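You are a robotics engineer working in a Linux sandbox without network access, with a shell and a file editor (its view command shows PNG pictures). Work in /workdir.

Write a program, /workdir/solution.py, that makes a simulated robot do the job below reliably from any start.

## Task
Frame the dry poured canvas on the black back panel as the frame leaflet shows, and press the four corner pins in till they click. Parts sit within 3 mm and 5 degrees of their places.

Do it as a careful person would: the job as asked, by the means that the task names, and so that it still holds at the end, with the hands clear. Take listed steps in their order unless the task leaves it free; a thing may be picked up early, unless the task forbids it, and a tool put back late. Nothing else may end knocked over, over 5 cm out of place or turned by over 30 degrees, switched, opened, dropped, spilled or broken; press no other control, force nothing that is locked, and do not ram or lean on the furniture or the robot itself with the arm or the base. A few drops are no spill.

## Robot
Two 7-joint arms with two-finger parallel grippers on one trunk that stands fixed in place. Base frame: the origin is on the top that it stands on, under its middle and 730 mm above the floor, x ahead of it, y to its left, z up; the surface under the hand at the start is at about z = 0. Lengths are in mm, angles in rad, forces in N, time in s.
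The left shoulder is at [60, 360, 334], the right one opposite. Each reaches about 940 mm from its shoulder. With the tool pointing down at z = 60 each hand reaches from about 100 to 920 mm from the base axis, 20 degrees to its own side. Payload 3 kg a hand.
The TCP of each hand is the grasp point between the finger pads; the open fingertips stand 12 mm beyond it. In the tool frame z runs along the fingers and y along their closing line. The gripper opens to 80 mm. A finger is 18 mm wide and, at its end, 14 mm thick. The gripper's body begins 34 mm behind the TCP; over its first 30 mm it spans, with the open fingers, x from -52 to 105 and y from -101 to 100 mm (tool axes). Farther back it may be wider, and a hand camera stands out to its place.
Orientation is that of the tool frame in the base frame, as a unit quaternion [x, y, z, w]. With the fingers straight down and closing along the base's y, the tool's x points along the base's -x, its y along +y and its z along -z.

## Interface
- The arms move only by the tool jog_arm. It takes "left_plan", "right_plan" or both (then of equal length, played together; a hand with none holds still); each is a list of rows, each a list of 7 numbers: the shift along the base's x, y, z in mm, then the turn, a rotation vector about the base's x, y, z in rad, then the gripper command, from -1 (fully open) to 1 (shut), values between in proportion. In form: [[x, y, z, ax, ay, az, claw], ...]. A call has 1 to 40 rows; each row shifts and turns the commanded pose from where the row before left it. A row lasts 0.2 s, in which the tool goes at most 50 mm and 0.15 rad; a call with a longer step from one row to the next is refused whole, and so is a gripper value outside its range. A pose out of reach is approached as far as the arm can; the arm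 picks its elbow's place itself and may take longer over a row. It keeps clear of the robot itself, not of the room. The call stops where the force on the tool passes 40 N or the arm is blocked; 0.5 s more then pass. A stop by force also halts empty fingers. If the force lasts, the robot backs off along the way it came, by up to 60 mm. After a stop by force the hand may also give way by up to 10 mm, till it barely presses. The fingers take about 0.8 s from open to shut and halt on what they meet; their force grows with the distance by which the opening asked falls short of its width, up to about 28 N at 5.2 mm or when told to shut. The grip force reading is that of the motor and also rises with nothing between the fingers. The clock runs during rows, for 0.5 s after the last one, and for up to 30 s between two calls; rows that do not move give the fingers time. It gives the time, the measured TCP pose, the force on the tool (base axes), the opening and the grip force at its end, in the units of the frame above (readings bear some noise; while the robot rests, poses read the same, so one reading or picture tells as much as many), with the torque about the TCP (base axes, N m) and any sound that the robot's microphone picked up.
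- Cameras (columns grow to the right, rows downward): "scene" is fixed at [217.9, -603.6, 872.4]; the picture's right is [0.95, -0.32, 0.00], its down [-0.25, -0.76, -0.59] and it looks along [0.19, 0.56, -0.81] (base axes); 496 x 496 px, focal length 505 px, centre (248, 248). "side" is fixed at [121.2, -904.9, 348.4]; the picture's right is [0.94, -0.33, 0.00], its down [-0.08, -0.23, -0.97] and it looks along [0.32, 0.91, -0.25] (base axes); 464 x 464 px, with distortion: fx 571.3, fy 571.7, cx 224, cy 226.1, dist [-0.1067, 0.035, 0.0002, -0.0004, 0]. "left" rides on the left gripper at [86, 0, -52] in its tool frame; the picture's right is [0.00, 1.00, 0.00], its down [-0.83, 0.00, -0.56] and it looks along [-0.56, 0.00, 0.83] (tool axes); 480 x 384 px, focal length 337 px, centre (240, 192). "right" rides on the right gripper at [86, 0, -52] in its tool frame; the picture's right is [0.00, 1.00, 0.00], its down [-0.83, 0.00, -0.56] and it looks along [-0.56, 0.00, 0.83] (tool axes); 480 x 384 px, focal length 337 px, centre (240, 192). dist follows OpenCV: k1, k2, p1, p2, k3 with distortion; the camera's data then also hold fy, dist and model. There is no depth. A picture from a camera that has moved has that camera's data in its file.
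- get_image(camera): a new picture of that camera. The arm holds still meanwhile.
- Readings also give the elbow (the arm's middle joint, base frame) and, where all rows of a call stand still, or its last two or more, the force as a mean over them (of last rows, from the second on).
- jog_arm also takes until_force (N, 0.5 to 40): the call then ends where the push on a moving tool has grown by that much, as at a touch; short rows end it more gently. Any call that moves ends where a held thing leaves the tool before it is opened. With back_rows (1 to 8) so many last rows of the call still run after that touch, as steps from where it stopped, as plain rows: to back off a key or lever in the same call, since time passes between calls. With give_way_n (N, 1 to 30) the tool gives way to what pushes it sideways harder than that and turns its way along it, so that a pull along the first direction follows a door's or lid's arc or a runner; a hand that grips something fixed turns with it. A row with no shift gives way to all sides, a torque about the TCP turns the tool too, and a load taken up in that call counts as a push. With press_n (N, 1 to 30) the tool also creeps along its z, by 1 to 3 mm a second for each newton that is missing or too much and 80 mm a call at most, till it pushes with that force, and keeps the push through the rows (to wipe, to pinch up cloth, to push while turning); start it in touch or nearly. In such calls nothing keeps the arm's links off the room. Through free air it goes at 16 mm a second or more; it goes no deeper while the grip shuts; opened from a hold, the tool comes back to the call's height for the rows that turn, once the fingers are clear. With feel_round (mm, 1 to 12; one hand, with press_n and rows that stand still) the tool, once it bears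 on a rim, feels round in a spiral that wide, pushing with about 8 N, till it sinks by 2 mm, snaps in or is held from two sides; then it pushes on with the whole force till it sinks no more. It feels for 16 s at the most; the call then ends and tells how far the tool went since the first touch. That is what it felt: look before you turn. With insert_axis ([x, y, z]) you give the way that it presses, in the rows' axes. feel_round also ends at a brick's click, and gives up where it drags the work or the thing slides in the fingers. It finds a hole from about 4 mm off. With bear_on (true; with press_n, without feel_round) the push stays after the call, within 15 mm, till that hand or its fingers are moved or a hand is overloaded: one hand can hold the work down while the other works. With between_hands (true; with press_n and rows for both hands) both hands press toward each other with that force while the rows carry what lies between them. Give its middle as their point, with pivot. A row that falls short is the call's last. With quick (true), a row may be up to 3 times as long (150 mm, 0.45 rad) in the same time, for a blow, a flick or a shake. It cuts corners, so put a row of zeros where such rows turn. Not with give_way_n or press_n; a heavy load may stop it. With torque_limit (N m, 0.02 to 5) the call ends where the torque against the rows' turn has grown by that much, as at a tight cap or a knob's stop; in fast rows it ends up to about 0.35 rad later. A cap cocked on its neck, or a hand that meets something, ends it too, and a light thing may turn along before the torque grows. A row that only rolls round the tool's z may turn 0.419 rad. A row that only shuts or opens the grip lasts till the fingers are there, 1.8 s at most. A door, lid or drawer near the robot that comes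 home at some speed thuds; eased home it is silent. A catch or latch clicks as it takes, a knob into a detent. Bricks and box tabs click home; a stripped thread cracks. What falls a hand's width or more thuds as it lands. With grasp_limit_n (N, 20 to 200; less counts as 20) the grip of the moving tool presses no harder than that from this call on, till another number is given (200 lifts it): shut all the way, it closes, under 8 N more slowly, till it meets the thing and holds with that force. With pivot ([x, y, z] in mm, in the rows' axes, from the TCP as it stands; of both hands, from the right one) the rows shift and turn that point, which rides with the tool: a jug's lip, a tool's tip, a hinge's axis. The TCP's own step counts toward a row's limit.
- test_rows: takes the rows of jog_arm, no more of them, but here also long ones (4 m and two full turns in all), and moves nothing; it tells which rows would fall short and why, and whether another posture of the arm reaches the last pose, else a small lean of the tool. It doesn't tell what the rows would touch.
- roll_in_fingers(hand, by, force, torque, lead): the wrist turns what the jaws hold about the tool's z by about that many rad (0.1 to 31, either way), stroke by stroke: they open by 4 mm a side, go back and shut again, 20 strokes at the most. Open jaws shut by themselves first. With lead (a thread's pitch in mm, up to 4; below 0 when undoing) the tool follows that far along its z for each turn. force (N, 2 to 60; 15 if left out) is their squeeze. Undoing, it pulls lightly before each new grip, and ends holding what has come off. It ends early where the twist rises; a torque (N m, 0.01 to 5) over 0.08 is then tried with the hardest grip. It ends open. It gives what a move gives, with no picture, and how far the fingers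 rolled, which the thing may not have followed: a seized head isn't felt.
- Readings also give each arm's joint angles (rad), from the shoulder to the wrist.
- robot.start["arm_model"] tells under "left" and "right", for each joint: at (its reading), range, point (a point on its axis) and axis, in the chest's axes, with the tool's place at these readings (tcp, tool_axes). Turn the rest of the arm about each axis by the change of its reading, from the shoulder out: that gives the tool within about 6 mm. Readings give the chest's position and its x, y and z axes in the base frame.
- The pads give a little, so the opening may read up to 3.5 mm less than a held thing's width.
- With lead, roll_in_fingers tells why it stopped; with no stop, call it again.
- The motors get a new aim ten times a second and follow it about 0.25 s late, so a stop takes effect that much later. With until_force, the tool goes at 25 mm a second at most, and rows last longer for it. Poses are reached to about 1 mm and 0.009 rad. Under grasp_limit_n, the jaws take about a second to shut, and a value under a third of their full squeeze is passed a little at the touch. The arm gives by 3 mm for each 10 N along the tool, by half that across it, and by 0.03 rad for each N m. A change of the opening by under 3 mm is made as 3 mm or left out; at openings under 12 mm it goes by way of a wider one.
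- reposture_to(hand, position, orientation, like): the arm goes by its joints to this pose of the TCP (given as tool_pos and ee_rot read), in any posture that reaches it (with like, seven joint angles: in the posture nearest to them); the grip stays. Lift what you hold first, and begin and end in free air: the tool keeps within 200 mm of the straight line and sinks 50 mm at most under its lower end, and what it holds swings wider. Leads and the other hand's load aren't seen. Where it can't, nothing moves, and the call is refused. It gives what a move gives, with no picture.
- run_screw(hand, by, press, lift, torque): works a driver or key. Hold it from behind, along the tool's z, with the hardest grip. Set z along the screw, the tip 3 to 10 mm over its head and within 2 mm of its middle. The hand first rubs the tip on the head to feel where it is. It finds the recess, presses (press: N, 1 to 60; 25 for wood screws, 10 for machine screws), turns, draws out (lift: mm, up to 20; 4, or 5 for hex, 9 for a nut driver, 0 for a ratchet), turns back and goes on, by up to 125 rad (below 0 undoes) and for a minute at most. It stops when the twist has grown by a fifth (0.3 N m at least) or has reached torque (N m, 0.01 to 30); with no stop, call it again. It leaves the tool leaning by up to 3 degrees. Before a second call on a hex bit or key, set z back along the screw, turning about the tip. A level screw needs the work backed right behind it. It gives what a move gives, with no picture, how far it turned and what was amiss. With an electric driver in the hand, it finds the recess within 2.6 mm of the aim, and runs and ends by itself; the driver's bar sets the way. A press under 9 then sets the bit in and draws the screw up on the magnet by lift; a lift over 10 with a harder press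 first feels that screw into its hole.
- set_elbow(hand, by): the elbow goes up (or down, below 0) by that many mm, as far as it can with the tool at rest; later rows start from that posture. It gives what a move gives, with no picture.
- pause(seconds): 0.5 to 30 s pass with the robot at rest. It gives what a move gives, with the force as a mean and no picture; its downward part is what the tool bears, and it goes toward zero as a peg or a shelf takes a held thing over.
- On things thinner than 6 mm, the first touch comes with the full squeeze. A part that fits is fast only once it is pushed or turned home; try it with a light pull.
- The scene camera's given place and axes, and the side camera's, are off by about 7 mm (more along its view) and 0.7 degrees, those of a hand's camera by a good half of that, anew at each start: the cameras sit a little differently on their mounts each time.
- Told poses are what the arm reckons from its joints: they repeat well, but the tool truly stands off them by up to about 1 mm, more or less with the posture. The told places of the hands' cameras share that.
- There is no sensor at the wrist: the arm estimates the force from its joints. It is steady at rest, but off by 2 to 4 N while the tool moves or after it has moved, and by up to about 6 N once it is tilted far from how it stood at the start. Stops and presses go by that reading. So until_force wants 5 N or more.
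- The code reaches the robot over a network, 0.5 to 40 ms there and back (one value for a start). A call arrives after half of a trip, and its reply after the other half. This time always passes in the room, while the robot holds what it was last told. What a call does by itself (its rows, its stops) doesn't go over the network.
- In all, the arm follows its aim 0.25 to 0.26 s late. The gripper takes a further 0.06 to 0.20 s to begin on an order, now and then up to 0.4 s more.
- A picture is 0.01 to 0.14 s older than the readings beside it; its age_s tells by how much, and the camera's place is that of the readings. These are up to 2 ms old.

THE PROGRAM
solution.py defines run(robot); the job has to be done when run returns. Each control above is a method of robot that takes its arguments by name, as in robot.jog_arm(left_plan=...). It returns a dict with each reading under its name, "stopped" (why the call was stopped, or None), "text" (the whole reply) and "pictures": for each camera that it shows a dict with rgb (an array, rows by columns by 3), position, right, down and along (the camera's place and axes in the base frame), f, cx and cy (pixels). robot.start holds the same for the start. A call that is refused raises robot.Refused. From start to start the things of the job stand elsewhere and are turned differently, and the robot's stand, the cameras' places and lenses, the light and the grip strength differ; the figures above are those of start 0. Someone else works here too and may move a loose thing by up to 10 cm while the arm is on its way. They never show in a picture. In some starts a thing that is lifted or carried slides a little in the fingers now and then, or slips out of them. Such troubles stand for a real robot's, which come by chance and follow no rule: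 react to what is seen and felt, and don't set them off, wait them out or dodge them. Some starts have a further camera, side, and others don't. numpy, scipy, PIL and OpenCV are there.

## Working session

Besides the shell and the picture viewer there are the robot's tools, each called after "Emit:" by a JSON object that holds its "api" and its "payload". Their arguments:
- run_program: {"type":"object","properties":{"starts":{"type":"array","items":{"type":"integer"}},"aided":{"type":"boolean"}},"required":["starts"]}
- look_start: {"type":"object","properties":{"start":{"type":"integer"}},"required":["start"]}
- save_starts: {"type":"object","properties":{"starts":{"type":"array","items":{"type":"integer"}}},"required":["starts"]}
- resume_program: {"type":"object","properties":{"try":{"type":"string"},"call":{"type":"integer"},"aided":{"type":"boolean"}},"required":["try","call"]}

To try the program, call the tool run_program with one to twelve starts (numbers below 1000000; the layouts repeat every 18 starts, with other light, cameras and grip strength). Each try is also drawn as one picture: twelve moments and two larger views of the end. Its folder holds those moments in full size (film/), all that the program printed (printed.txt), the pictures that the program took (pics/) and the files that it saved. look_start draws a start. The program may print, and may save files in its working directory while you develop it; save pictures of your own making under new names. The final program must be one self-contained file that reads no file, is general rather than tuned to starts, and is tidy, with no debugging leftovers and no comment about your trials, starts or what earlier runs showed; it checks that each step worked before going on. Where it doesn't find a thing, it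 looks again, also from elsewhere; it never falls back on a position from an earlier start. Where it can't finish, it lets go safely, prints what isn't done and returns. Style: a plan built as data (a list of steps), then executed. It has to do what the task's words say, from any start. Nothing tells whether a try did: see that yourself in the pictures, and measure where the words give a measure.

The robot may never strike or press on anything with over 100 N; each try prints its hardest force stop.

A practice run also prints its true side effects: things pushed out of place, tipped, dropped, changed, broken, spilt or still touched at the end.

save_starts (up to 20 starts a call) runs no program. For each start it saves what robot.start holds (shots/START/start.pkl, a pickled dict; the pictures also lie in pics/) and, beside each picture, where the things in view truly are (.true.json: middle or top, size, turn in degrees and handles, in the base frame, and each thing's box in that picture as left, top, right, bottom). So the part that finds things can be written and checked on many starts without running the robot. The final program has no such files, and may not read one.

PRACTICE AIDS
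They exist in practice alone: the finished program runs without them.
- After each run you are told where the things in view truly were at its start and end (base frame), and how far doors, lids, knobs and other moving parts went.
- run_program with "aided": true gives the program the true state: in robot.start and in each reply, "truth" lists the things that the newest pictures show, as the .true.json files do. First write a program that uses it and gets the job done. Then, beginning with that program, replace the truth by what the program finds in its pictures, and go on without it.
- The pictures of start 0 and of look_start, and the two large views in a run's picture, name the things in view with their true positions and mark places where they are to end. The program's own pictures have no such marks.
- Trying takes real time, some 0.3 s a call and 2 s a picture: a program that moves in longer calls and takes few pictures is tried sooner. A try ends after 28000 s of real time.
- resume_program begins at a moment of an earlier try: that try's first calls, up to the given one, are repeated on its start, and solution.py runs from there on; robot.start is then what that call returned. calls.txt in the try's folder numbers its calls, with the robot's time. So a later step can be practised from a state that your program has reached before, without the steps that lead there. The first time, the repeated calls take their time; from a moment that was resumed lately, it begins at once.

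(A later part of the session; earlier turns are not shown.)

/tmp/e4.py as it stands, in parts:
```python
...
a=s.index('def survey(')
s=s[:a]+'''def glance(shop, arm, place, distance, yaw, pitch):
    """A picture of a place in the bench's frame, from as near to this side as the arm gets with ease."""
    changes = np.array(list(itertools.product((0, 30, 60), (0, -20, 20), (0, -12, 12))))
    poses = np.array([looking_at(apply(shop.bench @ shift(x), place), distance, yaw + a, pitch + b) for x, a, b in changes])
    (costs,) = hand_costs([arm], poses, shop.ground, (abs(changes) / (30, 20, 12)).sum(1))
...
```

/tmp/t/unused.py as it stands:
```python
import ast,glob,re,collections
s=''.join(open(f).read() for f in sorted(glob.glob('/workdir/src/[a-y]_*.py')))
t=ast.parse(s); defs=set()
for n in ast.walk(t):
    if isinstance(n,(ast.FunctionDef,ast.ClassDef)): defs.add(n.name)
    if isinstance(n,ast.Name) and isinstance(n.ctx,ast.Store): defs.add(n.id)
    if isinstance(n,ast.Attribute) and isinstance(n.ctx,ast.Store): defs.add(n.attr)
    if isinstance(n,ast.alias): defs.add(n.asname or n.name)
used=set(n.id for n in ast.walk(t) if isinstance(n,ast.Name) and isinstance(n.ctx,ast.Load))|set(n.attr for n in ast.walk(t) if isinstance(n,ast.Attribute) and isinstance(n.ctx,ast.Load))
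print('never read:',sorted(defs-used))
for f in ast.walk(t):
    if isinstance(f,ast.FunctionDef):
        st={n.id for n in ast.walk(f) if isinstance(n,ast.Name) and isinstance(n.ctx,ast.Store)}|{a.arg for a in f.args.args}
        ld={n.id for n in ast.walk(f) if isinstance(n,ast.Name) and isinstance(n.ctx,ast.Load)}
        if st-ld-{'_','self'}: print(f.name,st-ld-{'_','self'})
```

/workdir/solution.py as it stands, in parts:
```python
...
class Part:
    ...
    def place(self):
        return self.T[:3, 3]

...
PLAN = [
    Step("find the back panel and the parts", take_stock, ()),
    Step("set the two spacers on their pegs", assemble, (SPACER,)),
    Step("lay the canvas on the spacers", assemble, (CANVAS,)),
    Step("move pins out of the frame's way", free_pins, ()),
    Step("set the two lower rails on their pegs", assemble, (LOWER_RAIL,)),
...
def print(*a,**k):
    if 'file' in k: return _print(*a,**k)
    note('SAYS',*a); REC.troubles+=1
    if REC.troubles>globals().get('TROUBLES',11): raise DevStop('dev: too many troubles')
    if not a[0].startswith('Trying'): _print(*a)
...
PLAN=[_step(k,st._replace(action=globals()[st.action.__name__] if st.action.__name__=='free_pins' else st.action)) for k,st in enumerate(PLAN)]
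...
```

```bash
cd /workdir && sed -n 1,20p src/a_geometry.py; cat src/e_arm.py; sed -n 75,160p src/f_room.py
```

```text
import collections
import contextlib
import itertools
import math

import cv2
import numpy as np
from scipy.linalg import block_diag
from scipy.spatial.transform import Rotation

# ---------------------------------------------------------------------------------------------
# Geometry. Poses are 4 x 4 matrices, lengths are in mm and named angles in degrees.
# ---------------------------------------------------------------------------------------------

UP = np.array([0.0, 0.0, 1.0])


def unit(v):
    return v / np.maximum(np.linalg.norm(v, axis=-1, keepdims=True), 1e-9)



# ---------------------------------------------------------------------------------------------
# The arms.
# ---------------------------------------------------------------------------------------------

class Trouble(Exception):
    """Something did not go as planned."""


class Blocked(Trouble):
    """An arm cannot go the way that it was told to."""


class Stuck(Exception):
    """There is no use in trying again."""


class Chain:
    """An arm's joints: where a posture puts them, and which upright posture gives a tool pose."""

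    def __init__(self, model, chest):
        self.points, self.axes = np.array(model["point"]) + chest, unit(np.array(model["axis"]))
        self.at, self.sense = np.array(model["at"]), model["axis"][0][2]
        self.low, self.high = np.array(model["range"]).T + [[0.09], [-0.09]]
        self.tool = pose(np.array(model["tool_axes"]).T, np.add(model["tcp"], chest))
        self.shoulder = self.points[0]

    def forward(self, angles):
        """The tool's poses, the joints' points and their axes for many postures."""
        R, place = np.tile(np.eye(3), (len(angles), 1, 1)), np.zeros((len(angles), 3))
        points, axes = [], []
        for point, axis, angle in zip(self.points, self.axes, (angles - self.at).T[..., None, None]):
            points.append(R @ point + place)
            axes.append(R @ axis)
            K = np.cross(np.eye(3), axis)
            R = R @ (np.eye(3) + np.sin(angle) * K + (1 - np.cos(angle)) * (K @ K))
            place = points[-1] - R @ point
        return poses_of(R, place) @ self.tool, np.stack(points, 1), np.stack(axes, 1)

    def upright_guesses(self, poses):
        away = poses[:, :3, 3] - 200 * poses[:, :3, 2] - self.shoulder
        angles = np.tile([0, 0.3, 0, 2.2, 0, 0.7, 0], (len(poses), 1))
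        angles[:, 0] = self.sense * np.arctan2(away[:, 1], away[:, 0])
        middle = (self.low[6] + self.high[6]) / 2
        roll = angles[:, 0] - self.sense * tool_yaws(poses)
        angles[:, 6] = middle + np.radians(wrapped(np.degrees(roll - middle)))
        return angles

    def solve(self, poses, like=None):
        """Postures for many tool poses, with the elbow up or like a given one, and which of them
        reach their pose."""
        angles = self.upright_guesses(poses) if like is None else like + np.zeros((len(poses), 7))
        first, keep = angles.copy(), np.array([0, 0, 25.0, 0, 0, 0, 0])
        for _ in range(24):
            tools, points, axes = self.forward(angles)
            spin = Rotation.from_matrix(poses[:, :3, :3] @ tools[:, :3, :3].transpose(0, 2, 1)).as_rotvec()
            error = np.c_[poses[:, :3, 3] - tools[:, :3, 3], 200 * spin]
            slopes = np.concatenate([np.cross(axes, tools[:, None, :3, 3] - points), 200 * axes], 2)
            excess = angles - np.clip(angles, self.low, self.high)
            bound = 1e6 * (excess != 0)
            normal = slopes @ slopes.transpose(0, 2, 1) + (bound + keep + 30)[:, None] * np.eye(7)
            pull = slopes @ error[..., None] - (bound * excess + keep * (angles - first))[..., None]
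            step = np.linalg.solve(normal, pull)[..., 0]
            angles += step / np.maximum(abs(step).max(1, keepdims=True) / 0.35, 1)
        strays = abs(angles - first)
        plain = (strays[:, 2] < 0.4) & (strays[:, 4] < 0.7 + 2 * angles[:, 5].clip(0, 0.7))
        return angles, plain & (abs(error).max(1) < 0.7) & (abs(excess).max(1) < 0.01)

    def posture(self, T):
        """The upright posture for one pose, found by way of a pose near it if need be."""
        near = np.array([shift(x, 0, z) @ T for x, z in ((0, 0), (0, -25), (0, -50), (40, 0))])
        nearby, reached = self.solve(near)
        return self.solve(T[None], nearby[reached.argmax()])[0][0]


def poses_of(rotations, places):
    T = np.tile(np.eye(4), (len(rotations), 1, 1))
    T[:, :3, :3], T[:, :3, 3] = rotations, places
    return T


def tool_yaws(poses):
    """How far tool poses are turned about the vertical once their lean is taken out (rad)."""
    along = poses[:, :3, 2]
    lean = unit(np.cross(-UP, along)) * np.arccos(np.clip(-along[:, 2:], -1, 1))
    back = -Rotation.from_rotvec(-lean).apply(np.array(poses[:, :3, 0]))
    return np.arctan2(back[:, 1], back[:, 0])


def tool_pose(place, yaw=0.0, pitch=0.0):
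    """At yaw 0 the camera is on the robot's side of the fingers; pitch leans the hand off it."""
    return shift(*place) @ turn("z", yaw) @ turn("y", pitch) @ DOWN


def looking_at(target, distance, yaw, pitch):
    """The tool pose that has the target in the middle of its camera's picture."""
    T = tool_pose(target, yaw, pitch)
    return T @ shift(*-CAMERA_PLACE - distance * turn("y", -CAMERA_LEAN)[:3, 2])


class Arm:
    """One arm with its gripper and camera. Aim is the pose it was last told to hold, goal the one it
    last travelled to, and shunned are the goals at which something went wrong."""

    def __init__(self, robot, readings, name, side):
        self.robot, self.readings, self.name, self.side = robot, readings, name, side
        self.chain = Chain(readings["arm_model"][name], np.array(readings["chest position"]))
        self.rest = tool_pose((480, 400 * side, 600))
        self.lens, self.aim, self.gap = Lens(), self.T, FULL_OPENING
        self.load, self.hold = None, None
        self.goal, self.shunned = self.aim, []

    def reading(self, key):
        return np.array(self.readings[f"{self.name}_{key}"], float)

    @property
    def T(self):
        return pose(Rotation.from_quat(self.reading("ee_rot")).as_matrix(), self.reading("tool_pos"))

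    @property
    def opening(self):
        return float(self.reading("gripper_width"))

    @property
    def boxes(self):
        """The room that the arm and its hand take up."""
        _, (points,), (axes,) = self.chain.forward(self.reading("joint angles")[None])
        shoulder, elbow, wrist = points[[1, 3, 4]]
        links = [beam(shoulder, elbow, 65), beam(elbow, wrist, 70),
                 beam(*wrist + 55 * np.outer(BOTH, axes[5]), 58)]
        return links + placed(self.T, HAND_BOXES + finger_boxes(self.opening, self.opening))

    @property
    def parked(self):
        return np.linalg.norm(step_between(self.aim, self.rest)) < 10

    def look(self):
        picture = self.robot.get_image(camera=self.name)["pictures"][self.name]
        return View(picture, self.lens, finger_blinds(self.T, self.opening))

    def move(self, *poses, speed=35, **options):
        return drive({self: poses}, speed, **options)

    def touch(self, goal, force, speed=2):
        """Moves towards the goal till something pushes back. Tells whether something did."""
        return self.move(goal, speed=speed, until_force=force)

    def set_gap(self, gap):
        self.gap = gap
        self.move(*[self.aim] * 3, exact=False)

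    def verdict(self, *poses):
        """What the robot says of going through these poses."""
        rows = rows_through({self: poses}, 150, 0.6)[self]
        return self.robot.test_rows(**{f"{self.name}_plan": rows})["text"]

    def reaches(self, goal):
        """Whether the robot has a posture for this pose."""
        text = self.verdict(goal)
        return "fall short" not in text or "another posture" in text

    def swing(self, poses, angles):
        """Goes by its joints to the last of the poses, in the posture nearest to these angles, or
        else through all of them by rows."""
        place, rotation = poses[-1][:3, 3], Rotation.from_matrix(poses[-1][:3, :3])
        try:
            reply = self.robot.reposture_to(hand=self.name, position=place.tolist(), like=angles.tolist(),
                                            orientation=rotation.as_quat().tolist())
        except self.robot.Refused:
            poses = poses[::-2][::-1]
            if "fall short" in self.verdict(*poses):
                raise Blocked(f"the {self.name} arm finds no way") from None
            self.move(*poses, speed=15)
            return
        self.readings.update(reply)
        self.aim = self.T
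        if reply["stopped"]:
            raise Trouble(f"the {self.name} arm stopped short ({reply['stopped']})")

    def pass_to(self, goal, angles):
        """Goes to a pose and its posture: by rows if it is close by, else in swings of the joints."""
        postures = postures_between(self.reading("joint angles"), angles)
        change = abs(angles - postures[0])
        if math.dist(goal[:3, 3], self.aim[:3, 3]) > 55 or change.max() > 0.5:
            poses = np.concatenate([self.chain.forward(postures[:-1])[0], [goal]])
            stops = np.linspace(0, len(poses) - 1, 2 + int(change[:6].max() / 0.9)).astype(int)
            for i, k in zip(stops, stops[1:]):
                self.swing(poses[i + 1:k + 1], postures[k])
        self.move(goal, speed=15 if self.load else 35)


def postures_between(first, last):
    return np.linspace(first, last, 5 + int(abs(last - first).max() / 0.08))


MOST_ROWS = 40


def rows_through(paths, speed, spin=0.13):
    """Rows that take each arm through its poses, in step, at so many mm and rad a row."""
    rows, last = {arm: [] for arm in paths}, [arm.aim for arm in paths]
    for poses in zip(*paths.values()):
        steps = np.array([step_between(A, B) for A, B in zip(last, poses)])
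        count = int((np.linalg.norm(steps.reshape(-1, 2, 3), axis=2) / (speed, spin)).max()) + 1
        for arm, step in zip(paths, steps):
            rows[arm] += [[*(step / count).tolist(), 1 - 2 * arm.gap / FULL_OPENING]] * count
        last = poses
    return rows


def as_far_as(start, rows, place):
    """The pose on the way of some rows that is nearest to a place."""
    steps = np.repeat(np.array(rows)[:, :6] / 10, 10, 0)
    return min(itertools.accumulate(steps, stepped, initial=start), key=lambda T: math.dist(T[:3, 3], place))


def drive(paths, speed, exact=True, **options):
    """Takes one arm or both through their poses. Tells whether a touch that was asked for ended
    the move; any other stop is trouble, and so is falling short of an exact move."""
    rows, first = rows_through(paths, speed, min(0.13, 0.01 * max(speed, 1.5))), next(iter(paths))
    for k in range(0, len(rows[first]), MOST_ROWS):
        plans = {f"{arm.name}_plan": rows[arm][k:k + MOST_ROWS] for arm in paths}
        try:
            reply = first.robot.jog_arm(**plans, **options)
        except first.robot.Refused as refusal:
            raise Trouble(f"a move was refused ({refusal})") from refusal
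        first.readings.update(reply)
        if reply["stopped"]:
            break
    touched = "as much as was asked" in (reply["stopped"] or "")
    misses = {arm: step_between(poses[-1], arm.T) for arm, poses in paths.items()}
    short = exact and any(np.linalg.norm(miss[:3]) > 8 or np.linalg.norm(miss[3:]) > 0.08
                          for miss in misses.values())
    for arm, miss in misses.items():
        if touched:
            arm.aim = as_far_as(arm.aim, rows[arm], arm.T[:3, 3])
        elif reply["stopped"] or short or "press_n" in options:
            arm.aim = arm.T
        else:
            free = not options and np.linalg.norm(miss[:3]) < 1.5 and arm.gap > 0
            arm.aim = stepped(paths[arm][-1], 0.2 * free * miss)
    if not touched and (reply["stopped"] or short):
        why = reply["stopped"] or "out of reach"
        kind = Trouble if reply["stopped"] and "blocked" not in why else Blocked
        raise kind(f"the {first.name} arm stopped short ({why})")
    return touched
def off_columns(clouds, arm, sides=BOTH):
    """How far clouds of points stay out of the room that has to be free round an arm's own column
    (side 1) and the other one (side -1), and over the table under it."""
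    columns = [arm.chain.shoulder[:2] * (1, side) for side in sides]
    away = np.min([np.linalg.norm(clouds[..., :2] - column, axis=2) for column in columns], 0)
    return (away - np.where(clouds[..., 2] < 2 * BALL_HEIGHT + 5, BALL_RADIUS - 3, 75)).min(1)


def posture_cost(arm, poses, angles, relief):
    """What it costs the arm to hold these poses in these postures; infinite where its links touch."""
    slack = np.minimum(angles - arm.chain.low, arm.chain.high - angles)[:, [3, 5, 6]].min(1)
    links, hand = link_clouds(arm.chain, angles), clouds_at(poses, HAND_SKIN[::3])
    away = np.minimum(off_columns(hand, arm), off_columns(links, arm, [-1]))
    cost = ramp(slack, 0.15, 0) + 1.5 * ramp(away, 28, 0) + tightness(relief, links, (4, 4), (20, 20))
    cost += 2 * ramp(angles[:, 3], 1.2, 0.5) + ramp(-arm.side * poses[:, 1, 3], 0, 500)
    off_mast = np.linalg.norm(links[..., :2], axis=2).min(1)
    cost += ramp(abs(angles[:, 5]), 0.3, 0.05) + 3 * ramp(off_mast, 120, 50)
    mishaps = sum((abs(poses - T)[:, :3, :3].max((1, 2)) < 0.3) * (abs(poses - T)[:, :2, 3].max(1) < 30)
                  for T in arm.shunned)
    return np.where(away > 0, cost + 1.5 * mishaps ** 2, np.inf)


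def reach_cost(arm, poses, relief):
    """The cost of the upright postures for these poses. A folded arm must still be able to lift."""
    angles, reached = arm.chain.solve(poses)
    folded = np.flatnonzero(reached & (angles[:, 3] > 2.75))
    if len(folded):
        reached[folded] = arm.chain.solve(shift(z=50) @ poses[folded], angles[folded])[1]
    return np.where(reached, posture_cost(arm, poses, angles, relief), np.inf)


# A hand leaves a pose and comes to one by way of a rung: a pose so much farther out, farther to the
# arm's own side and higher up.
RUNGS = np.array([(0, 0, 0), (0, 0, 25), (0, 0, 50), (60, 0, 10), (50, 0, 50), (0, 0, 80), (40, 0, 80),
                  (110, 0, 80), (0, 0, 120), (60, 0, 120), (150, 0, 120), (0, 0, 170), (70, 0, 170),
                  (180, 0, 170), (0, 0, 230), (80, 0, 230), (200, 0, 230), (0, 0, 300), (100, 0, 300),
                  (0, 120, 120), (0, 250, 230)])


def room_along(arm, postures, relief, *margins):
    """How far a hand with its load, and how far the arm's links stay above everything, for each of
    the margins and postures."""
    tools = arm.chain.forward(postures)[0]
    hand_skin = OPEN_HAND_SKIN if arm.gap > 45 else SLIM_HAND_SKIN
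    hand = np.array(relief.headroom(clouds_at(tools, hand_skin), *margins))
    if arm.load:
        load = clouds_at(tools @ arm.hold, arm.load.shape.skin)
        hand = np.minimum(np.minimum(hand, relief.headroom(load, *margins)), off_columns(load, arm) - 5)
    return np.array([hand, relief.headroom(link_clouds(arm.chain, postures), *margins)])


def ladder(arm, T, angles, relief, refused):
    """The rungs that lead clear of a pose, as (cost, pose, posture)."""
    poses = np.array([shift(x, y * arm.side, z) @ T for x, y, z in RUNGS])
    postures, reached = arm.chain.solve(poses, angles)
    postures[0], reached[0] = angles, True
    costs = RUNGS.sum(1) / 100 + np.minimum(posture_cost(arm, poses, postures, relief), 5)
    costs += 2 * ramp(postures[:, 3], 2.6, 2.9) * ramp(postures[:, 1], -0.2, -0.7)
    costs += sum(6 * (np.linalg.norm(poses[:, :3, 3] - place, axis=1) < 35) for place in refused)
    for k in np.flatnonzero(reached):
        rooms = room_along(arm, postures_between(angles, postures[k]), relief, 2)[:, 0]
        if (rooms.min(1) > np.minimum(rooms[:, 0], 8) - 2).all():
            yield costs[k], poses[k], postures[k]


def route(arm, goal, relief, refused):
    """The corners of the way to a goal as (pose, posture), not near the refused places if possible.
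    An elbow that is too near to something already may move out of there."""
    first, last = arm.reading("joint angles"), arm.chain.posture(goal)
    pairs = itertools.product(ladder(arm, arm.aim, first, relief, refused),
                              ladder(arm, goal, last, relief, refused))
    least, corners = np.inf, None
    for start, end in sorted(pairs, key=lambda pair: pair[0][0] + pair[1][0]):
        if start[0] + end[0] >= least:
            break
        hand, links = room_along(arm, postures_between(start[2], end[2]), relief, 2, 12)
        links[:, np.logical_and.accumulate(links[0] <= 0)] = 1
        near, far = np.minimum(hand, links).min(1)
        cost = start[0] + end[0] + 6 * ramp(far, 18, 0) + 6 * ramp(near, 18, 0)
        if near > 0 and cost < least:
            least = cost
            corners = [rung[1:] for rung, T in ((start, arm.aim), (end, goal)) if (rung[1] != T).any()]
    if corners is None:
        raise Trouble(f"the {arm.name} arm has no clear way")
    return corners + [(goal, last)]
```

```bash
cd /workdir && cat src/[a-y]_*.py > solution.py && awk 'length>110' solution.py; python3 /tmp/t/unused.py; python3 -c "
import ast,solution
print('imports ok', len(open('solution.py').read().splitlines()))"; grep -n "open(\|pickle\|truth\|dev\b\|TODO\|start [0-9]" solution.py; grep -n "print(" solution.py; rm -rf __pycache__; cp -r src /tmp/src_050
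```

```text
never read: ['_', '__init__', 'run']
black {'red', 'blue'}
imports ok 2570
2467:            print(f"Trying again: {trouble}.")
2568:            print(f"Giving up: {trouble}. Not done: {'; '.join(step.words for step in PLAN[number:])}.")
2570:    print("The canvas is framed.")
```

```bash
cd /workdir && python3 - <<'E'
p='src/a_geometry.py'; s=open(p).read()
head='''"""Frames a canvas on its back panel: two spacers, the canvas, two lower rails, two upper rails and four
corner pins, in the leaflet's order. The steps are listed in PLAN, at the end of this file.

Things are found by fitting their outlines to the pictures of the hands' cameras. Each part is looked
at before it is taken, in the fingers and in its seat, and it is felt into its place."""

'''
open(p,'w').write(head+s)
E
cat src/[a-y]_*.py > solution.py && python3 -c "import solution" && rm -rf __pycache__ /tmp/src_050 && cp -r src /tmp/src_050 && cp solution.py /tmp/final_050.py && md5sum solution.py && df -h /workdir | tail -1
```

```text
415c24670b01dc889ab1a59da4e5708a  solution.py
/dev/vda        252G   11G   71G  13% /
```

Emit:
{"api": "run_program", "payload": {"starts": [2000,2001,2002,2003,2004,2005]}}

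```text
start 2000: the program ran to its end; ended at 1617 s after 1106 calls; force stops 0; side effects: none; picture: runs/050_start2000/film.png
truly, at the start (base frame, mm): canvas spacer middle [294.0, -271.0, 25.0], turned 1.0 degrees; canvas spacer middle [141.0, -98.0, 21.0], turned -112.0 degrees; dry poured canvas middle [363.0, -182.0, 51.0], turned -90.0 degrees; lower frame rail middle [261.0, 281.0, 29.0], turned 180.0 degrees; upper frame rail middle [303.0, 321.0, 29.0], turned 0.0 degrees; lower frame rail middle [303.0, 379.0, 29.0], turned 0.0 degrees; upper frame rail middle [366.0, 441.0, 29.0], turned 12.0 degrees; corner pin middle [444.0, 74.0, 18.0], turned 29.0 degrees; corner pin middle [456.0, 0.0, 13.0], turned 25.0 degrees; corner pin middle [445.0, 45.0, 16.0], turned 20.0 degrees; corner pin middle [151.0, -244.0, 13.0], turned -172.0 degrees; frame leaflet middle [597.0, 98.0, 133.0], turned -90.0 degrees
truly, at the end (base frame, mm): canvas spacer middle [341.0, 98.0, 34.0], turned -89.0 degrees; canvas spacer middle [263.0, 98.0, 34.0], turned -90.0 degrees; dry poured canvas middle [302.0, 98.0, 46.0], turned -89.0 degrees; lower frame rail middle [212.0, 98.0, 38.0], turned 90.0 degrees; upper frame rail middle [302.0, 188.0, 38.0], turned 0.0 degrees; lower frame rail middle [392.0, 99.0, 38.0], turned 90.0 degrees; upper frame rail middle [303.0, 8.0, 38.0], turned 0.0 degrees; corner pin middle [393.0, 8.0, 40.0], turned 46.0 degrees; corner pin middle [213.0, 8.0, 40.0], turned -73.0 degrees; corner pin middle [392.0, 188.0, 40.0], turned -45.0 degrees; corner pin middle [212.0, 188.0, 40.0], turned -73.0 degrees
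Trying again: the right arm has no clear way.
Trying again: the right arm has no clear way.
Trying again: the right arm has no clear way.
Trying again: the right arm has no clear way.
Trying again: the right arm has no clear way.
Trying again: the right arm has no clear way.
The canvas is framed.

start 2001: the program ran to its end; ended at 1134 s after 841 calls; force stops 0; side effects: none; picture: runs/050_start2001/film.png
truly, at the start (base frame, mm): canvas spacer middle [293.0, -332.0, 25.0], turned -90.0 degrees; canvas spacer middle [218.0, -262.0, 25.0], turned 101.0 degrees; dry poured canvas middle [413.0, -332.0, 51.0], turned -90.0 degrees; lower frame rail middle [353.0, 113.0, 29.0], turned 0.0 degrees; upper frame rail middle [492.0, -23.0, 29.0], turned 86.0 degrees; lower frame rail middle [353.0, 229.0, 29.0], turned 0.0 degrees; upper frame rail middle [285.0, 303.0, 29.0], turned 168.0 degrees; corner pin middle [211.0, -152.0, 17.0], turned 155.0 degrees; corner pin middle [373.0, -185.0, 17.0], turned -82.0 degrees; corner pin middle [399.0, -233.0, 17.0], turned -70.0 degrees; corner pin middle [536.0, -170.0, 5.0], turned 171.0 degrees; frame leaflet middle [643.0, 26.0, 133.0], turned -90.0 degrees; back panel middle [353.0, -52.0, 21.0], turned -90.0 degrees; framing board middle [353.0, -52.0, 28.0], turned -90.0 degrees; folded purple paint shirt middle [339.0, -557.0, 31.0], turned -89.0 degrees
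truly, at the end (base frame, mm): canvas spacer middle [393.0, -52.0, 34.0], turned -90.0 degrees; canvas spacer middle [315.0, -52.0, 34.0], turned 90.0 degrees; dry poured canvas middle [355.0, -51.0, 46.0], turned -90.0 degrees; lower frame rail middle [264.0, -52.0, 38.0], turned 90.0 degrees; upper frame rail middle [354.0, -142.0, 38.0], turned -180.0 degrees; lower frame rail middle [444.0, -52.0, 38.0], turned 90.0 degrees; upper frame rail middle [353.0, 38.0, 38.0], turned 0.0 degrees; corner pin middle [264.0, -142.0, 39.0], turned -90.0 degrees; corner pin middle [444.0, 38.0, 39.0], turned 90.0 degrees; corner pin middle [264.0, 38.0, 40.0], turned 102.0 degrees; corner pin middle [444.0, -142.0, 40.0], turned -148.0 degrees
Trying again: the fingers missed the pin.
The canvas is framed.

start 2002: the program ran to its end; ended at 1286 s after 915 calls; force stops 0; side effects: none; picture: runs/050_start2002/film.png
truly, at the start (base frame, mm): canvas spacer middle [293.0, -332.0, 25.0], turned -90.0 degrees; canvas spacer middle [194.0, -296.0, 21.0], turned -71.0 degrees; dry poured canvas middle [413.0, -332.0, 51.0], turned -90.0 degrees; lower frame rail middle [191.0, -58.0, 26.0], turned 69.0 degrees; upper frame rail middle [311.0, 135.0, 29.0], turned 0.0 degrees; lower frame rail middle [353.0, 229.0, 29.0], turned 0.0 degrees; upper frame rail middle [353.0, 287.0, 29.0], turned 0.0 degrees; corner pin middle [535.0, -84.0, 5.0], turned -164.0 degrees; corner pin middle [358.0, -175.0, 21.0], turned -139.0 degrees; corner pin middle [353.0, 84.0, 17.0], turned 6.0 degrees; corner pin middle [233.0, -180.0, 17.0], turned 160.0 degrees; frame leaflet middle [645.0, -55.0, 133.0], turned -89.0 degrees; folded purple paint shirt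 middle [339.0, -557.0, 31.0], turned -89.0 degrees; folded teal paint shirt middle [338.0, -565.0, 10.0], turned -91.0 degrees; framing board middle [353.0, -52.0, 28.0], turned -90.0 degrees; back panel middle [353.0, -52.0, 21.0], turned -90.0 degrees
truly, at the end (base frame, mm): canvas spacer middle [314.0, -52.0, 34.0], turned -91.0 degrees; canvas spacer middle [391.0, -53.0, 34.0], turned -91.0 degrees; dry poured canvas middle [354.0, -53.0, 46.0], turned -91.0 degrees; lower frame rail middle [263.0, -51.0, 38.0], turned 89.0 degrees; upper frame rail middle [354.0, 38.0, 38.0], turned -1.0 degrees; lower frame rail middle [443.0, -53.0, 38.0], turned 89.0 degrees; upper frame rail middle [352.0, -142.0, 38.0], turned -1.0 degrees; corner pin middle [262.0, -141.0, 40.0], turned -30.0 degrees; corner pin middle [264.0, 39.0, 40.0], turned 28.0 degrees; corner pin middle [442.0, -143.0, 40.0], turned 74.0 degrees; corner pin middle [444.0, 37.0, 40.0], turned -44.0 degrees
Trying again: the spacer has been moved.
The canvas is framed.

start 2003: the program ran to its end; ended at 1174 s after 817 calls; force stops 0; side effects: none; picture: runs/050_start2003/film.png
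truly, at the start (base frame, mm): canvas spacer middle [293.0, -332.0, 25.0], turned -90.0 degrees; canvas spacer middle [271.0, -185.0, 25.0], turned 179.0 degrees; dry poured canvas middle [413.0, -332.0, 51.0], turned -90.0 degrees; lower frame rail middle [238.0, 136.0, 29.0], turned 169.0 degrees; upper frame rail middle [258.0, 74.0, 29.0], turned 179.0 degrees; lower frame rail middle [392.0, 226.0, 29.0], turned -3.0 degrees; upper frame rail middle [303.0, 287.0, 29.0], turned -6.0 degrees; corner pin middle [209.0, 20.0, 15.0], turned 154.0 degrees; corner pin middle [232.0, -215.0, 17.0], turned 85.0 degrees; corner pin middle [185.0, -353.0, 5.0], turned 163.0 degrees; corner pin middle [478.0, -17.0, 21.0], turned 41.0 degrees; frame leaflet middle [630.0, -40.0, 133.0], turned -88.0 degrees; back panel middle [353.0, -52.0, 21.0], turned -90.0 degrees; framing board middle [353.0, -52.0, 28.0], turned -90.0 degrees; folded purple paint shirt middle [339.0, -557.0, 31.0], turned -89.0 degrees; folded teal paint shirt middle [338.0, -565.0, 10.0], turned -91.0 degrees
truly, at the end (base frame, mm): canvas spacer middle [393.0, -52.0, 34.0], turned -90.0 degrees; canvas spacer middle [315.0, -52.0, 34.0], turned 90.0 degrees; dry poured canvas middle [356.0, -53.0, 46.0], turned -90.0 degrees; lower frame rail middle [444.0, -52.0, 38.0], turned 90.0 degrees; upper frame rail middle [354.0, -142.0, 38.0], turned 0.0 degrees; lower frame rail middle [264.0, -52.0, 38.0], turned -90.0 degrees; upper frame rail middle [354.0, 38.0, 38.0], turned -180.0 degrees; corner pin middle [444.0, -142.0, 40.0], turned -89.0 degrees; corner pin middle [264.0, -142.0, 39.0], turned -90.0 degrees; corner pin middle [444.0, 38.0, 40.0], turned 30.0 degrees; corner pin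 middle [264.0, 38.0, 40.0], turned 71.0 degrees
The canvas is framed.

start 2004: the program ran to its end; ended at 1649 s after 1258 calls; force stops 0; side effects: none; picture: runs/050_start2004/film.png
truly, at the start (base frame, mm): canvas spacer middle [292.0, -374.0, 25.0], turned -4.0 degrees; canvas spacer middle [172.0, -308.0, 25.0], turned 93.0 degrees; dry poured canvas middle [363.0, -282.0, 51.0], turned -90.0 degrees; lower frame rail middle [303.0, 163.0, 29.0], turned 0.0 degrees; upper frame rail middle [303.0, 221.0, 29.0], turned 0.0 degrees; lower frame rail middle [303.0, 279.0, 29.0], turned 0.0 degrees; upper frame rail middle [352.0, 332.0, 29.0], turned 6.0 degrees; corner pin middle [237.0, -181.0, 17.0], turned 65.0 degrees; corner pin middle [179.0, -165.0, 17.0], turned 120.0 degrees; corner pin middle [346.0, 135.0, 17.0], turned 110.0 degrees; frame leaflet middle [573.0, 20.0, 133.0], turned -92.0 degrees; folded purple paint shirt middle [289.0, -507.0, 31.0], turned -89.0 degrees; folded teal paint shirt middle [288.0, -515.0, 10.0], turned -91.0 degrees
truly, at the end (base frame, mm): canvas spacer middle [263.0, -2.0, 34.0], turned -90.0 degrees; canvas spacer middle [341.0, -2.0, 34.0], turned -90.0 degrees; dry poured canvas middle [302.0, -2.0, 46.0], turned -89.0 degrees; lower frame rail middle [212.0, -2.0, 38.0], turned -90.0 degrees; upper frame rail middle [302.0, 88.0, 38.0], turned 0.0 degrees; lower frame rail middle [392.0, -2.0, 38.0], turned 90.0 degrees; upper frame rail middle [302.0, -92.0, 38.0], turned 0.0 degrees; corner pin middle [212.0, -92.0, 40.0], turned -131.0 degrees; corner pin middle [392.0, 88.0, 39.0], turned 136.0 degrees; corner pin middle [212.0, 88.0, 40.0], turned 133.0 degrees
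Trying again: the right arm stopped short (stopped in row 2 (right hand): the held thing left the tool; the commanded pose is now the measured one).
Trying again: the left arm stopped short (stopped in row 4 (left hand): the held thing left the tool; the commanded pose is now the measured one).
Trying again: the upper rail has been moved.
Trying again: the left arm stopped short (stopped in row 4 (left hand): the held thing left the tool; the commanded pose is now the measured one).
Trying again: the left arm stopped short (stopped in row 4 (left hand): the held thing left the tool; the commanded pose is now the measured one).
Trying again: the left arm stopped short (stopped in row 4 (left hand): the held thing left the tool; the commanded pose is now the measured one).
The canvas is framed.

start 2005: the program ran to its end; ended at 1263 s after 897 calls; force stops 0; side effects: none; picture: runs/050_start2005/film.png
truly, at the start (base frame, mm): canvas spacer middle [243.0, -232.0, 25.0], turned -90.0 degrees; canvas spacer middle [188.0, -232.0, 25.0], turned -90.0 degrees; dry poured canvas middle [363.0, -232.0, 51.0], turned -90.0 degrees; lower frame rail middle [364.0, 181.0, 29.0], turned -177.0 degrees; upper frame rail middle [342.0, 274.0, 29.0], turned 174.0 degrees; lower frame rail middle [303.0, 329.0, 29.0], turned 0.0 degrees; upper frame rail middle [303.0, 387.0, 29.0], turned 0.0 degrees; corner pin middle [181.0, -87.0, 17.0], turned 148.0 degrees; corner pin middle [157.0, 10.0, 15.0], turned 154.0 degrees; corner pin middle [147.0, -227.0, 12.0], turned -152.0 degrees; corner pin middle [455.0, -58.0, 12.0], turned 40.0 degrees; frame leaflet middle [595.0, 41.0, 133.0], turned -90.0 degrees; back panel middle [303.0, 48.0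, 21.0], turned -90.0 degrees; framing board middle [303.0, 48.0, 28.0], turned -90.0 degrees
truly, at the end (base frame, mm): canvas spacer middle [341.0, 48.0, 34.0], turned -90.0 degrees; canvas spacer middle [263.0, 48.0, 34.0], turned -90.0 degrees; dry poured canvas middle [302.0, 48.0, 46.0], turned -90.0 degrees; lower frame rail middle [392.0, 48.0, 38.0], turned -90.0 degrees; upper frame rail middle [303.0, -42.0, 38.0], turned -180.0 degrees; lower frame rail middle [212.0, 48.0, 38.0], turned -90.0 degrees; upper frame rail middle [302.0, 138.0, 38.0], turned 0.0 degrees; corner pin middle [392.0, 138.0, 40.0], turned -75.0 degrees; corner pin middle [393.0, -42.0, 40.0], turned -171.0 degrees; corner pin middle [213.0, -42.0, 40.0], turned -60.0 degrees; corner pin middle [212.0, 138.0, 40.0], turned 57.0 degrees
Trying again: the upper rail has been moved.
The canvas is framed.
```

View /workdir/runs/050_start2004/film.png

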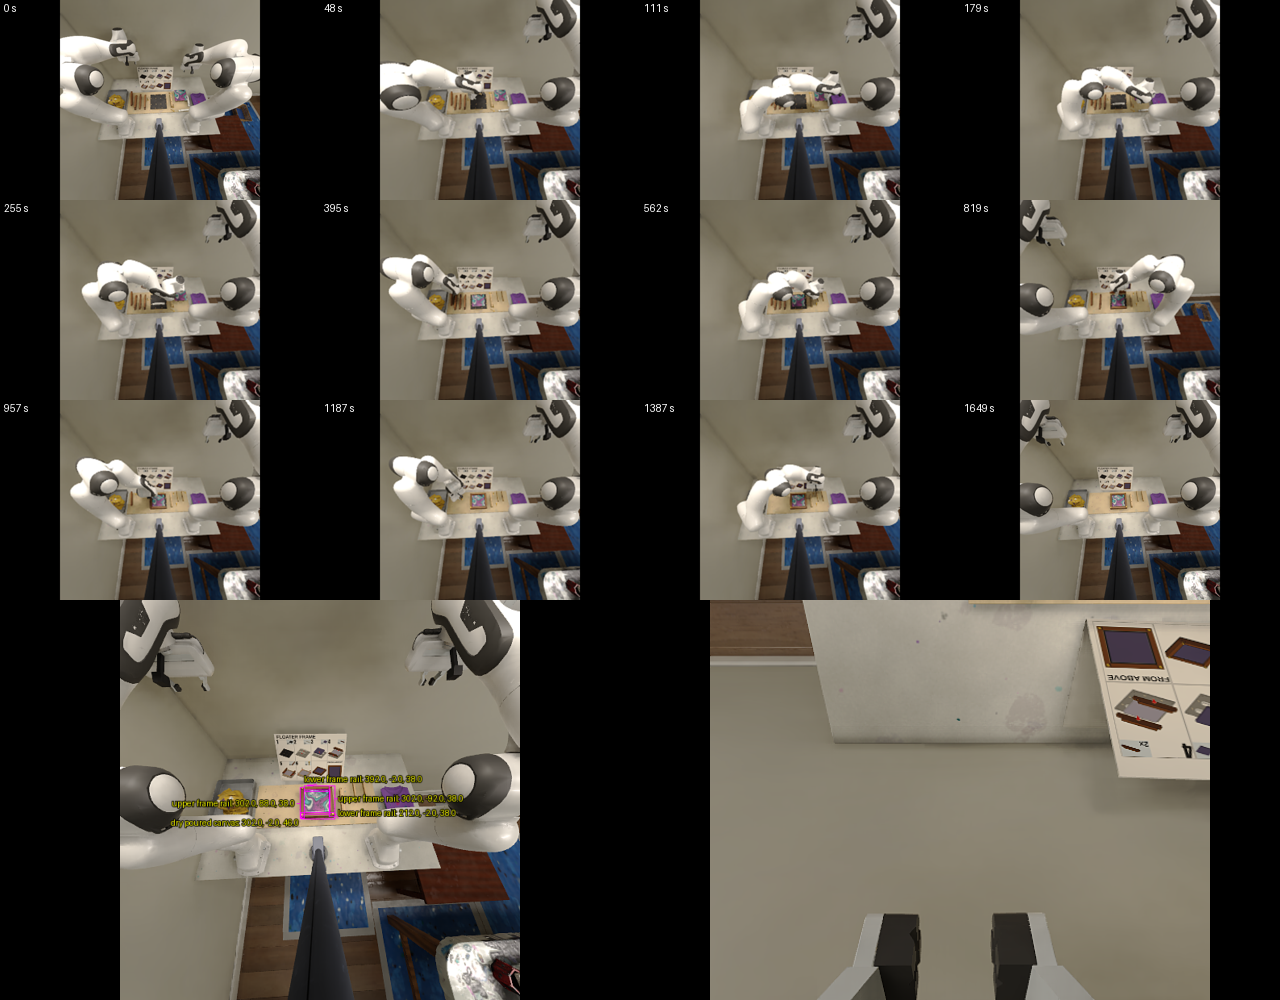

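```bash
cd /workdir; ls runs/050_start2000 runs/050_start2000/film; ls runs/050_start2000/pics | wc -l; ls runs/050_start2000/pics | tail -5; head -c 1500 runs/050_start2000/calls.txt; cat runs/050_start2000/printed.txt
```

```text
runs/050_start2000:
calls.txt
film
film.png
pics
printed.txt
solution.py

runs/050_start2000/film:
00_0s.png
01_36s.png
02_115s.png
03_167s.png
04_264s.png
05_367s.png
06_571s.png
07_789s.png
08_970s.png
09_1133s.png
10_1401s.png
11_1617s.png
352
994_right.png
996_right.json
996_right.png
999_right.json
999_right.png
1 2.7 s reposture_to
2 4.2 s jog_arm
3 5.1 s jog_arm
4 6.8 s reposture_to
5 7.6 s jog_arm
6 7.6 s get_image
7 10.2 s reposture_to
8 11.6 s reposture_to
9 12.3 s jog_arm
10 12.3 s get_image
11 14.5 s jog_arm
12 14.6 s get_image
13 16.3 s reposture_to
14 17.0 s jog_arm
15 17.0 s get_image
16 19.6 s reposture_to
17 20.4 s jog_arm
18 20.4 s get_image
19 23.4 s reposture_to
20 24.1 s jog_arm
21 24.1 s get_image
22 26.9 s reposture_to
23 27.7 s jog_arm
24 27.7 s get_image
25 29.4 s reposture_to
26 30.1 s jog_arm
27 30.1 s get_image
28 31.8 s reposture_to
29 32.5 s jog_arm
30 32.5 s get_image
31 34.4 s reposture_to
32 35.9 s reposture_to
33 36.6 s jog_arm
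34 38.4 s reposture_to
35 40.0 s reposture_to
36 40.8 s jog_arm
37 40.8 s get_image
38 43.0 s jog_arm
39 44.0 s reposture_to
40 44.7 s jog_arm
41 44.8 s get_image
42 46.1 s reposture_to
43 46.8 s jog_arm
44 48.2 s jog_arm
45 48.2 s get_image
46 50.8 s reposture_to
47 51.5 s jog_arm
48 51.5 s get_image
49 54.3 s reposture_to
50 55.0 s jog_arm
51 56.0 s jog_arm
52 56.0 s get_image
53 57.2 s jog_arm
54 59.4 s reposture_to
55 60.2 s jog_arm
56 60.2 s get_image
57 61.8 s reposture_to
58 62.5 s jog_arm
59 63.5 s reposture_to
60 64.3 s jog_arm
61 64.3 s get_image
62 65.6 s reposture_to
63 66.3 s jog_arm
64 67.7 s reposture_to
65 68.5 s jog_arm
66 69.5 s reposture_to
67 70.2 s jog_arm
68 70.3 s get_image
69 100.3 s test_rows
70 101.8 s reposture_to
71 102.5 s jog_arm
72 105.1 s reposture_to
73 106.9 s reposture_to
74 108.4 s jog_arm
75 108Trying again: the right arm has no clear way.
Trying again: the right arm has no clear way.
Trying again: the right arm has no clear way.
Trying again: the right arm has no clear way.
Trying again: the right arm has no clear way.
Trying again: the right arm has no clear way.
The canvas is framed.
```

```bash
cd /workdir && cat > /tmp/t/ends.py <<'E'
import sys,glob,os,cv2,numpy as np
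ims=[]
for s in sys.argv[1:]:
    d=sorted(glob.glob(f'/workdir/runs/*_start{s}'))[-1]
    p=sorted(glob.glob(d+'/pics/*.png'),key=lambda f:int(os.path.basename(f).split('_')[0]))
    for f in (p[-4],p[-1]):
        im=cv2.imread(f)[::-1,::-1].copy(); cv2.putText(im,f'{s} {os.path.basename(f)}',(5,18),0,0.6,(0,0,255),2); ims.append(cv2.resize(im,(400,320),interpolation=cv2.INTER_AREA))
while len(ims)%4: ims.append(0*ims[0])
cv2.imwrite('/workdir/v/a.png',np.vstack([np.hstack(ims[i:i+4]) for i in range(0,len(ims),4)]))
E
rm -f v/a.png; python3 /tmp/t/ends.py 2000 2001 2002 2003 2004 2005
```

```text
(no output)
```

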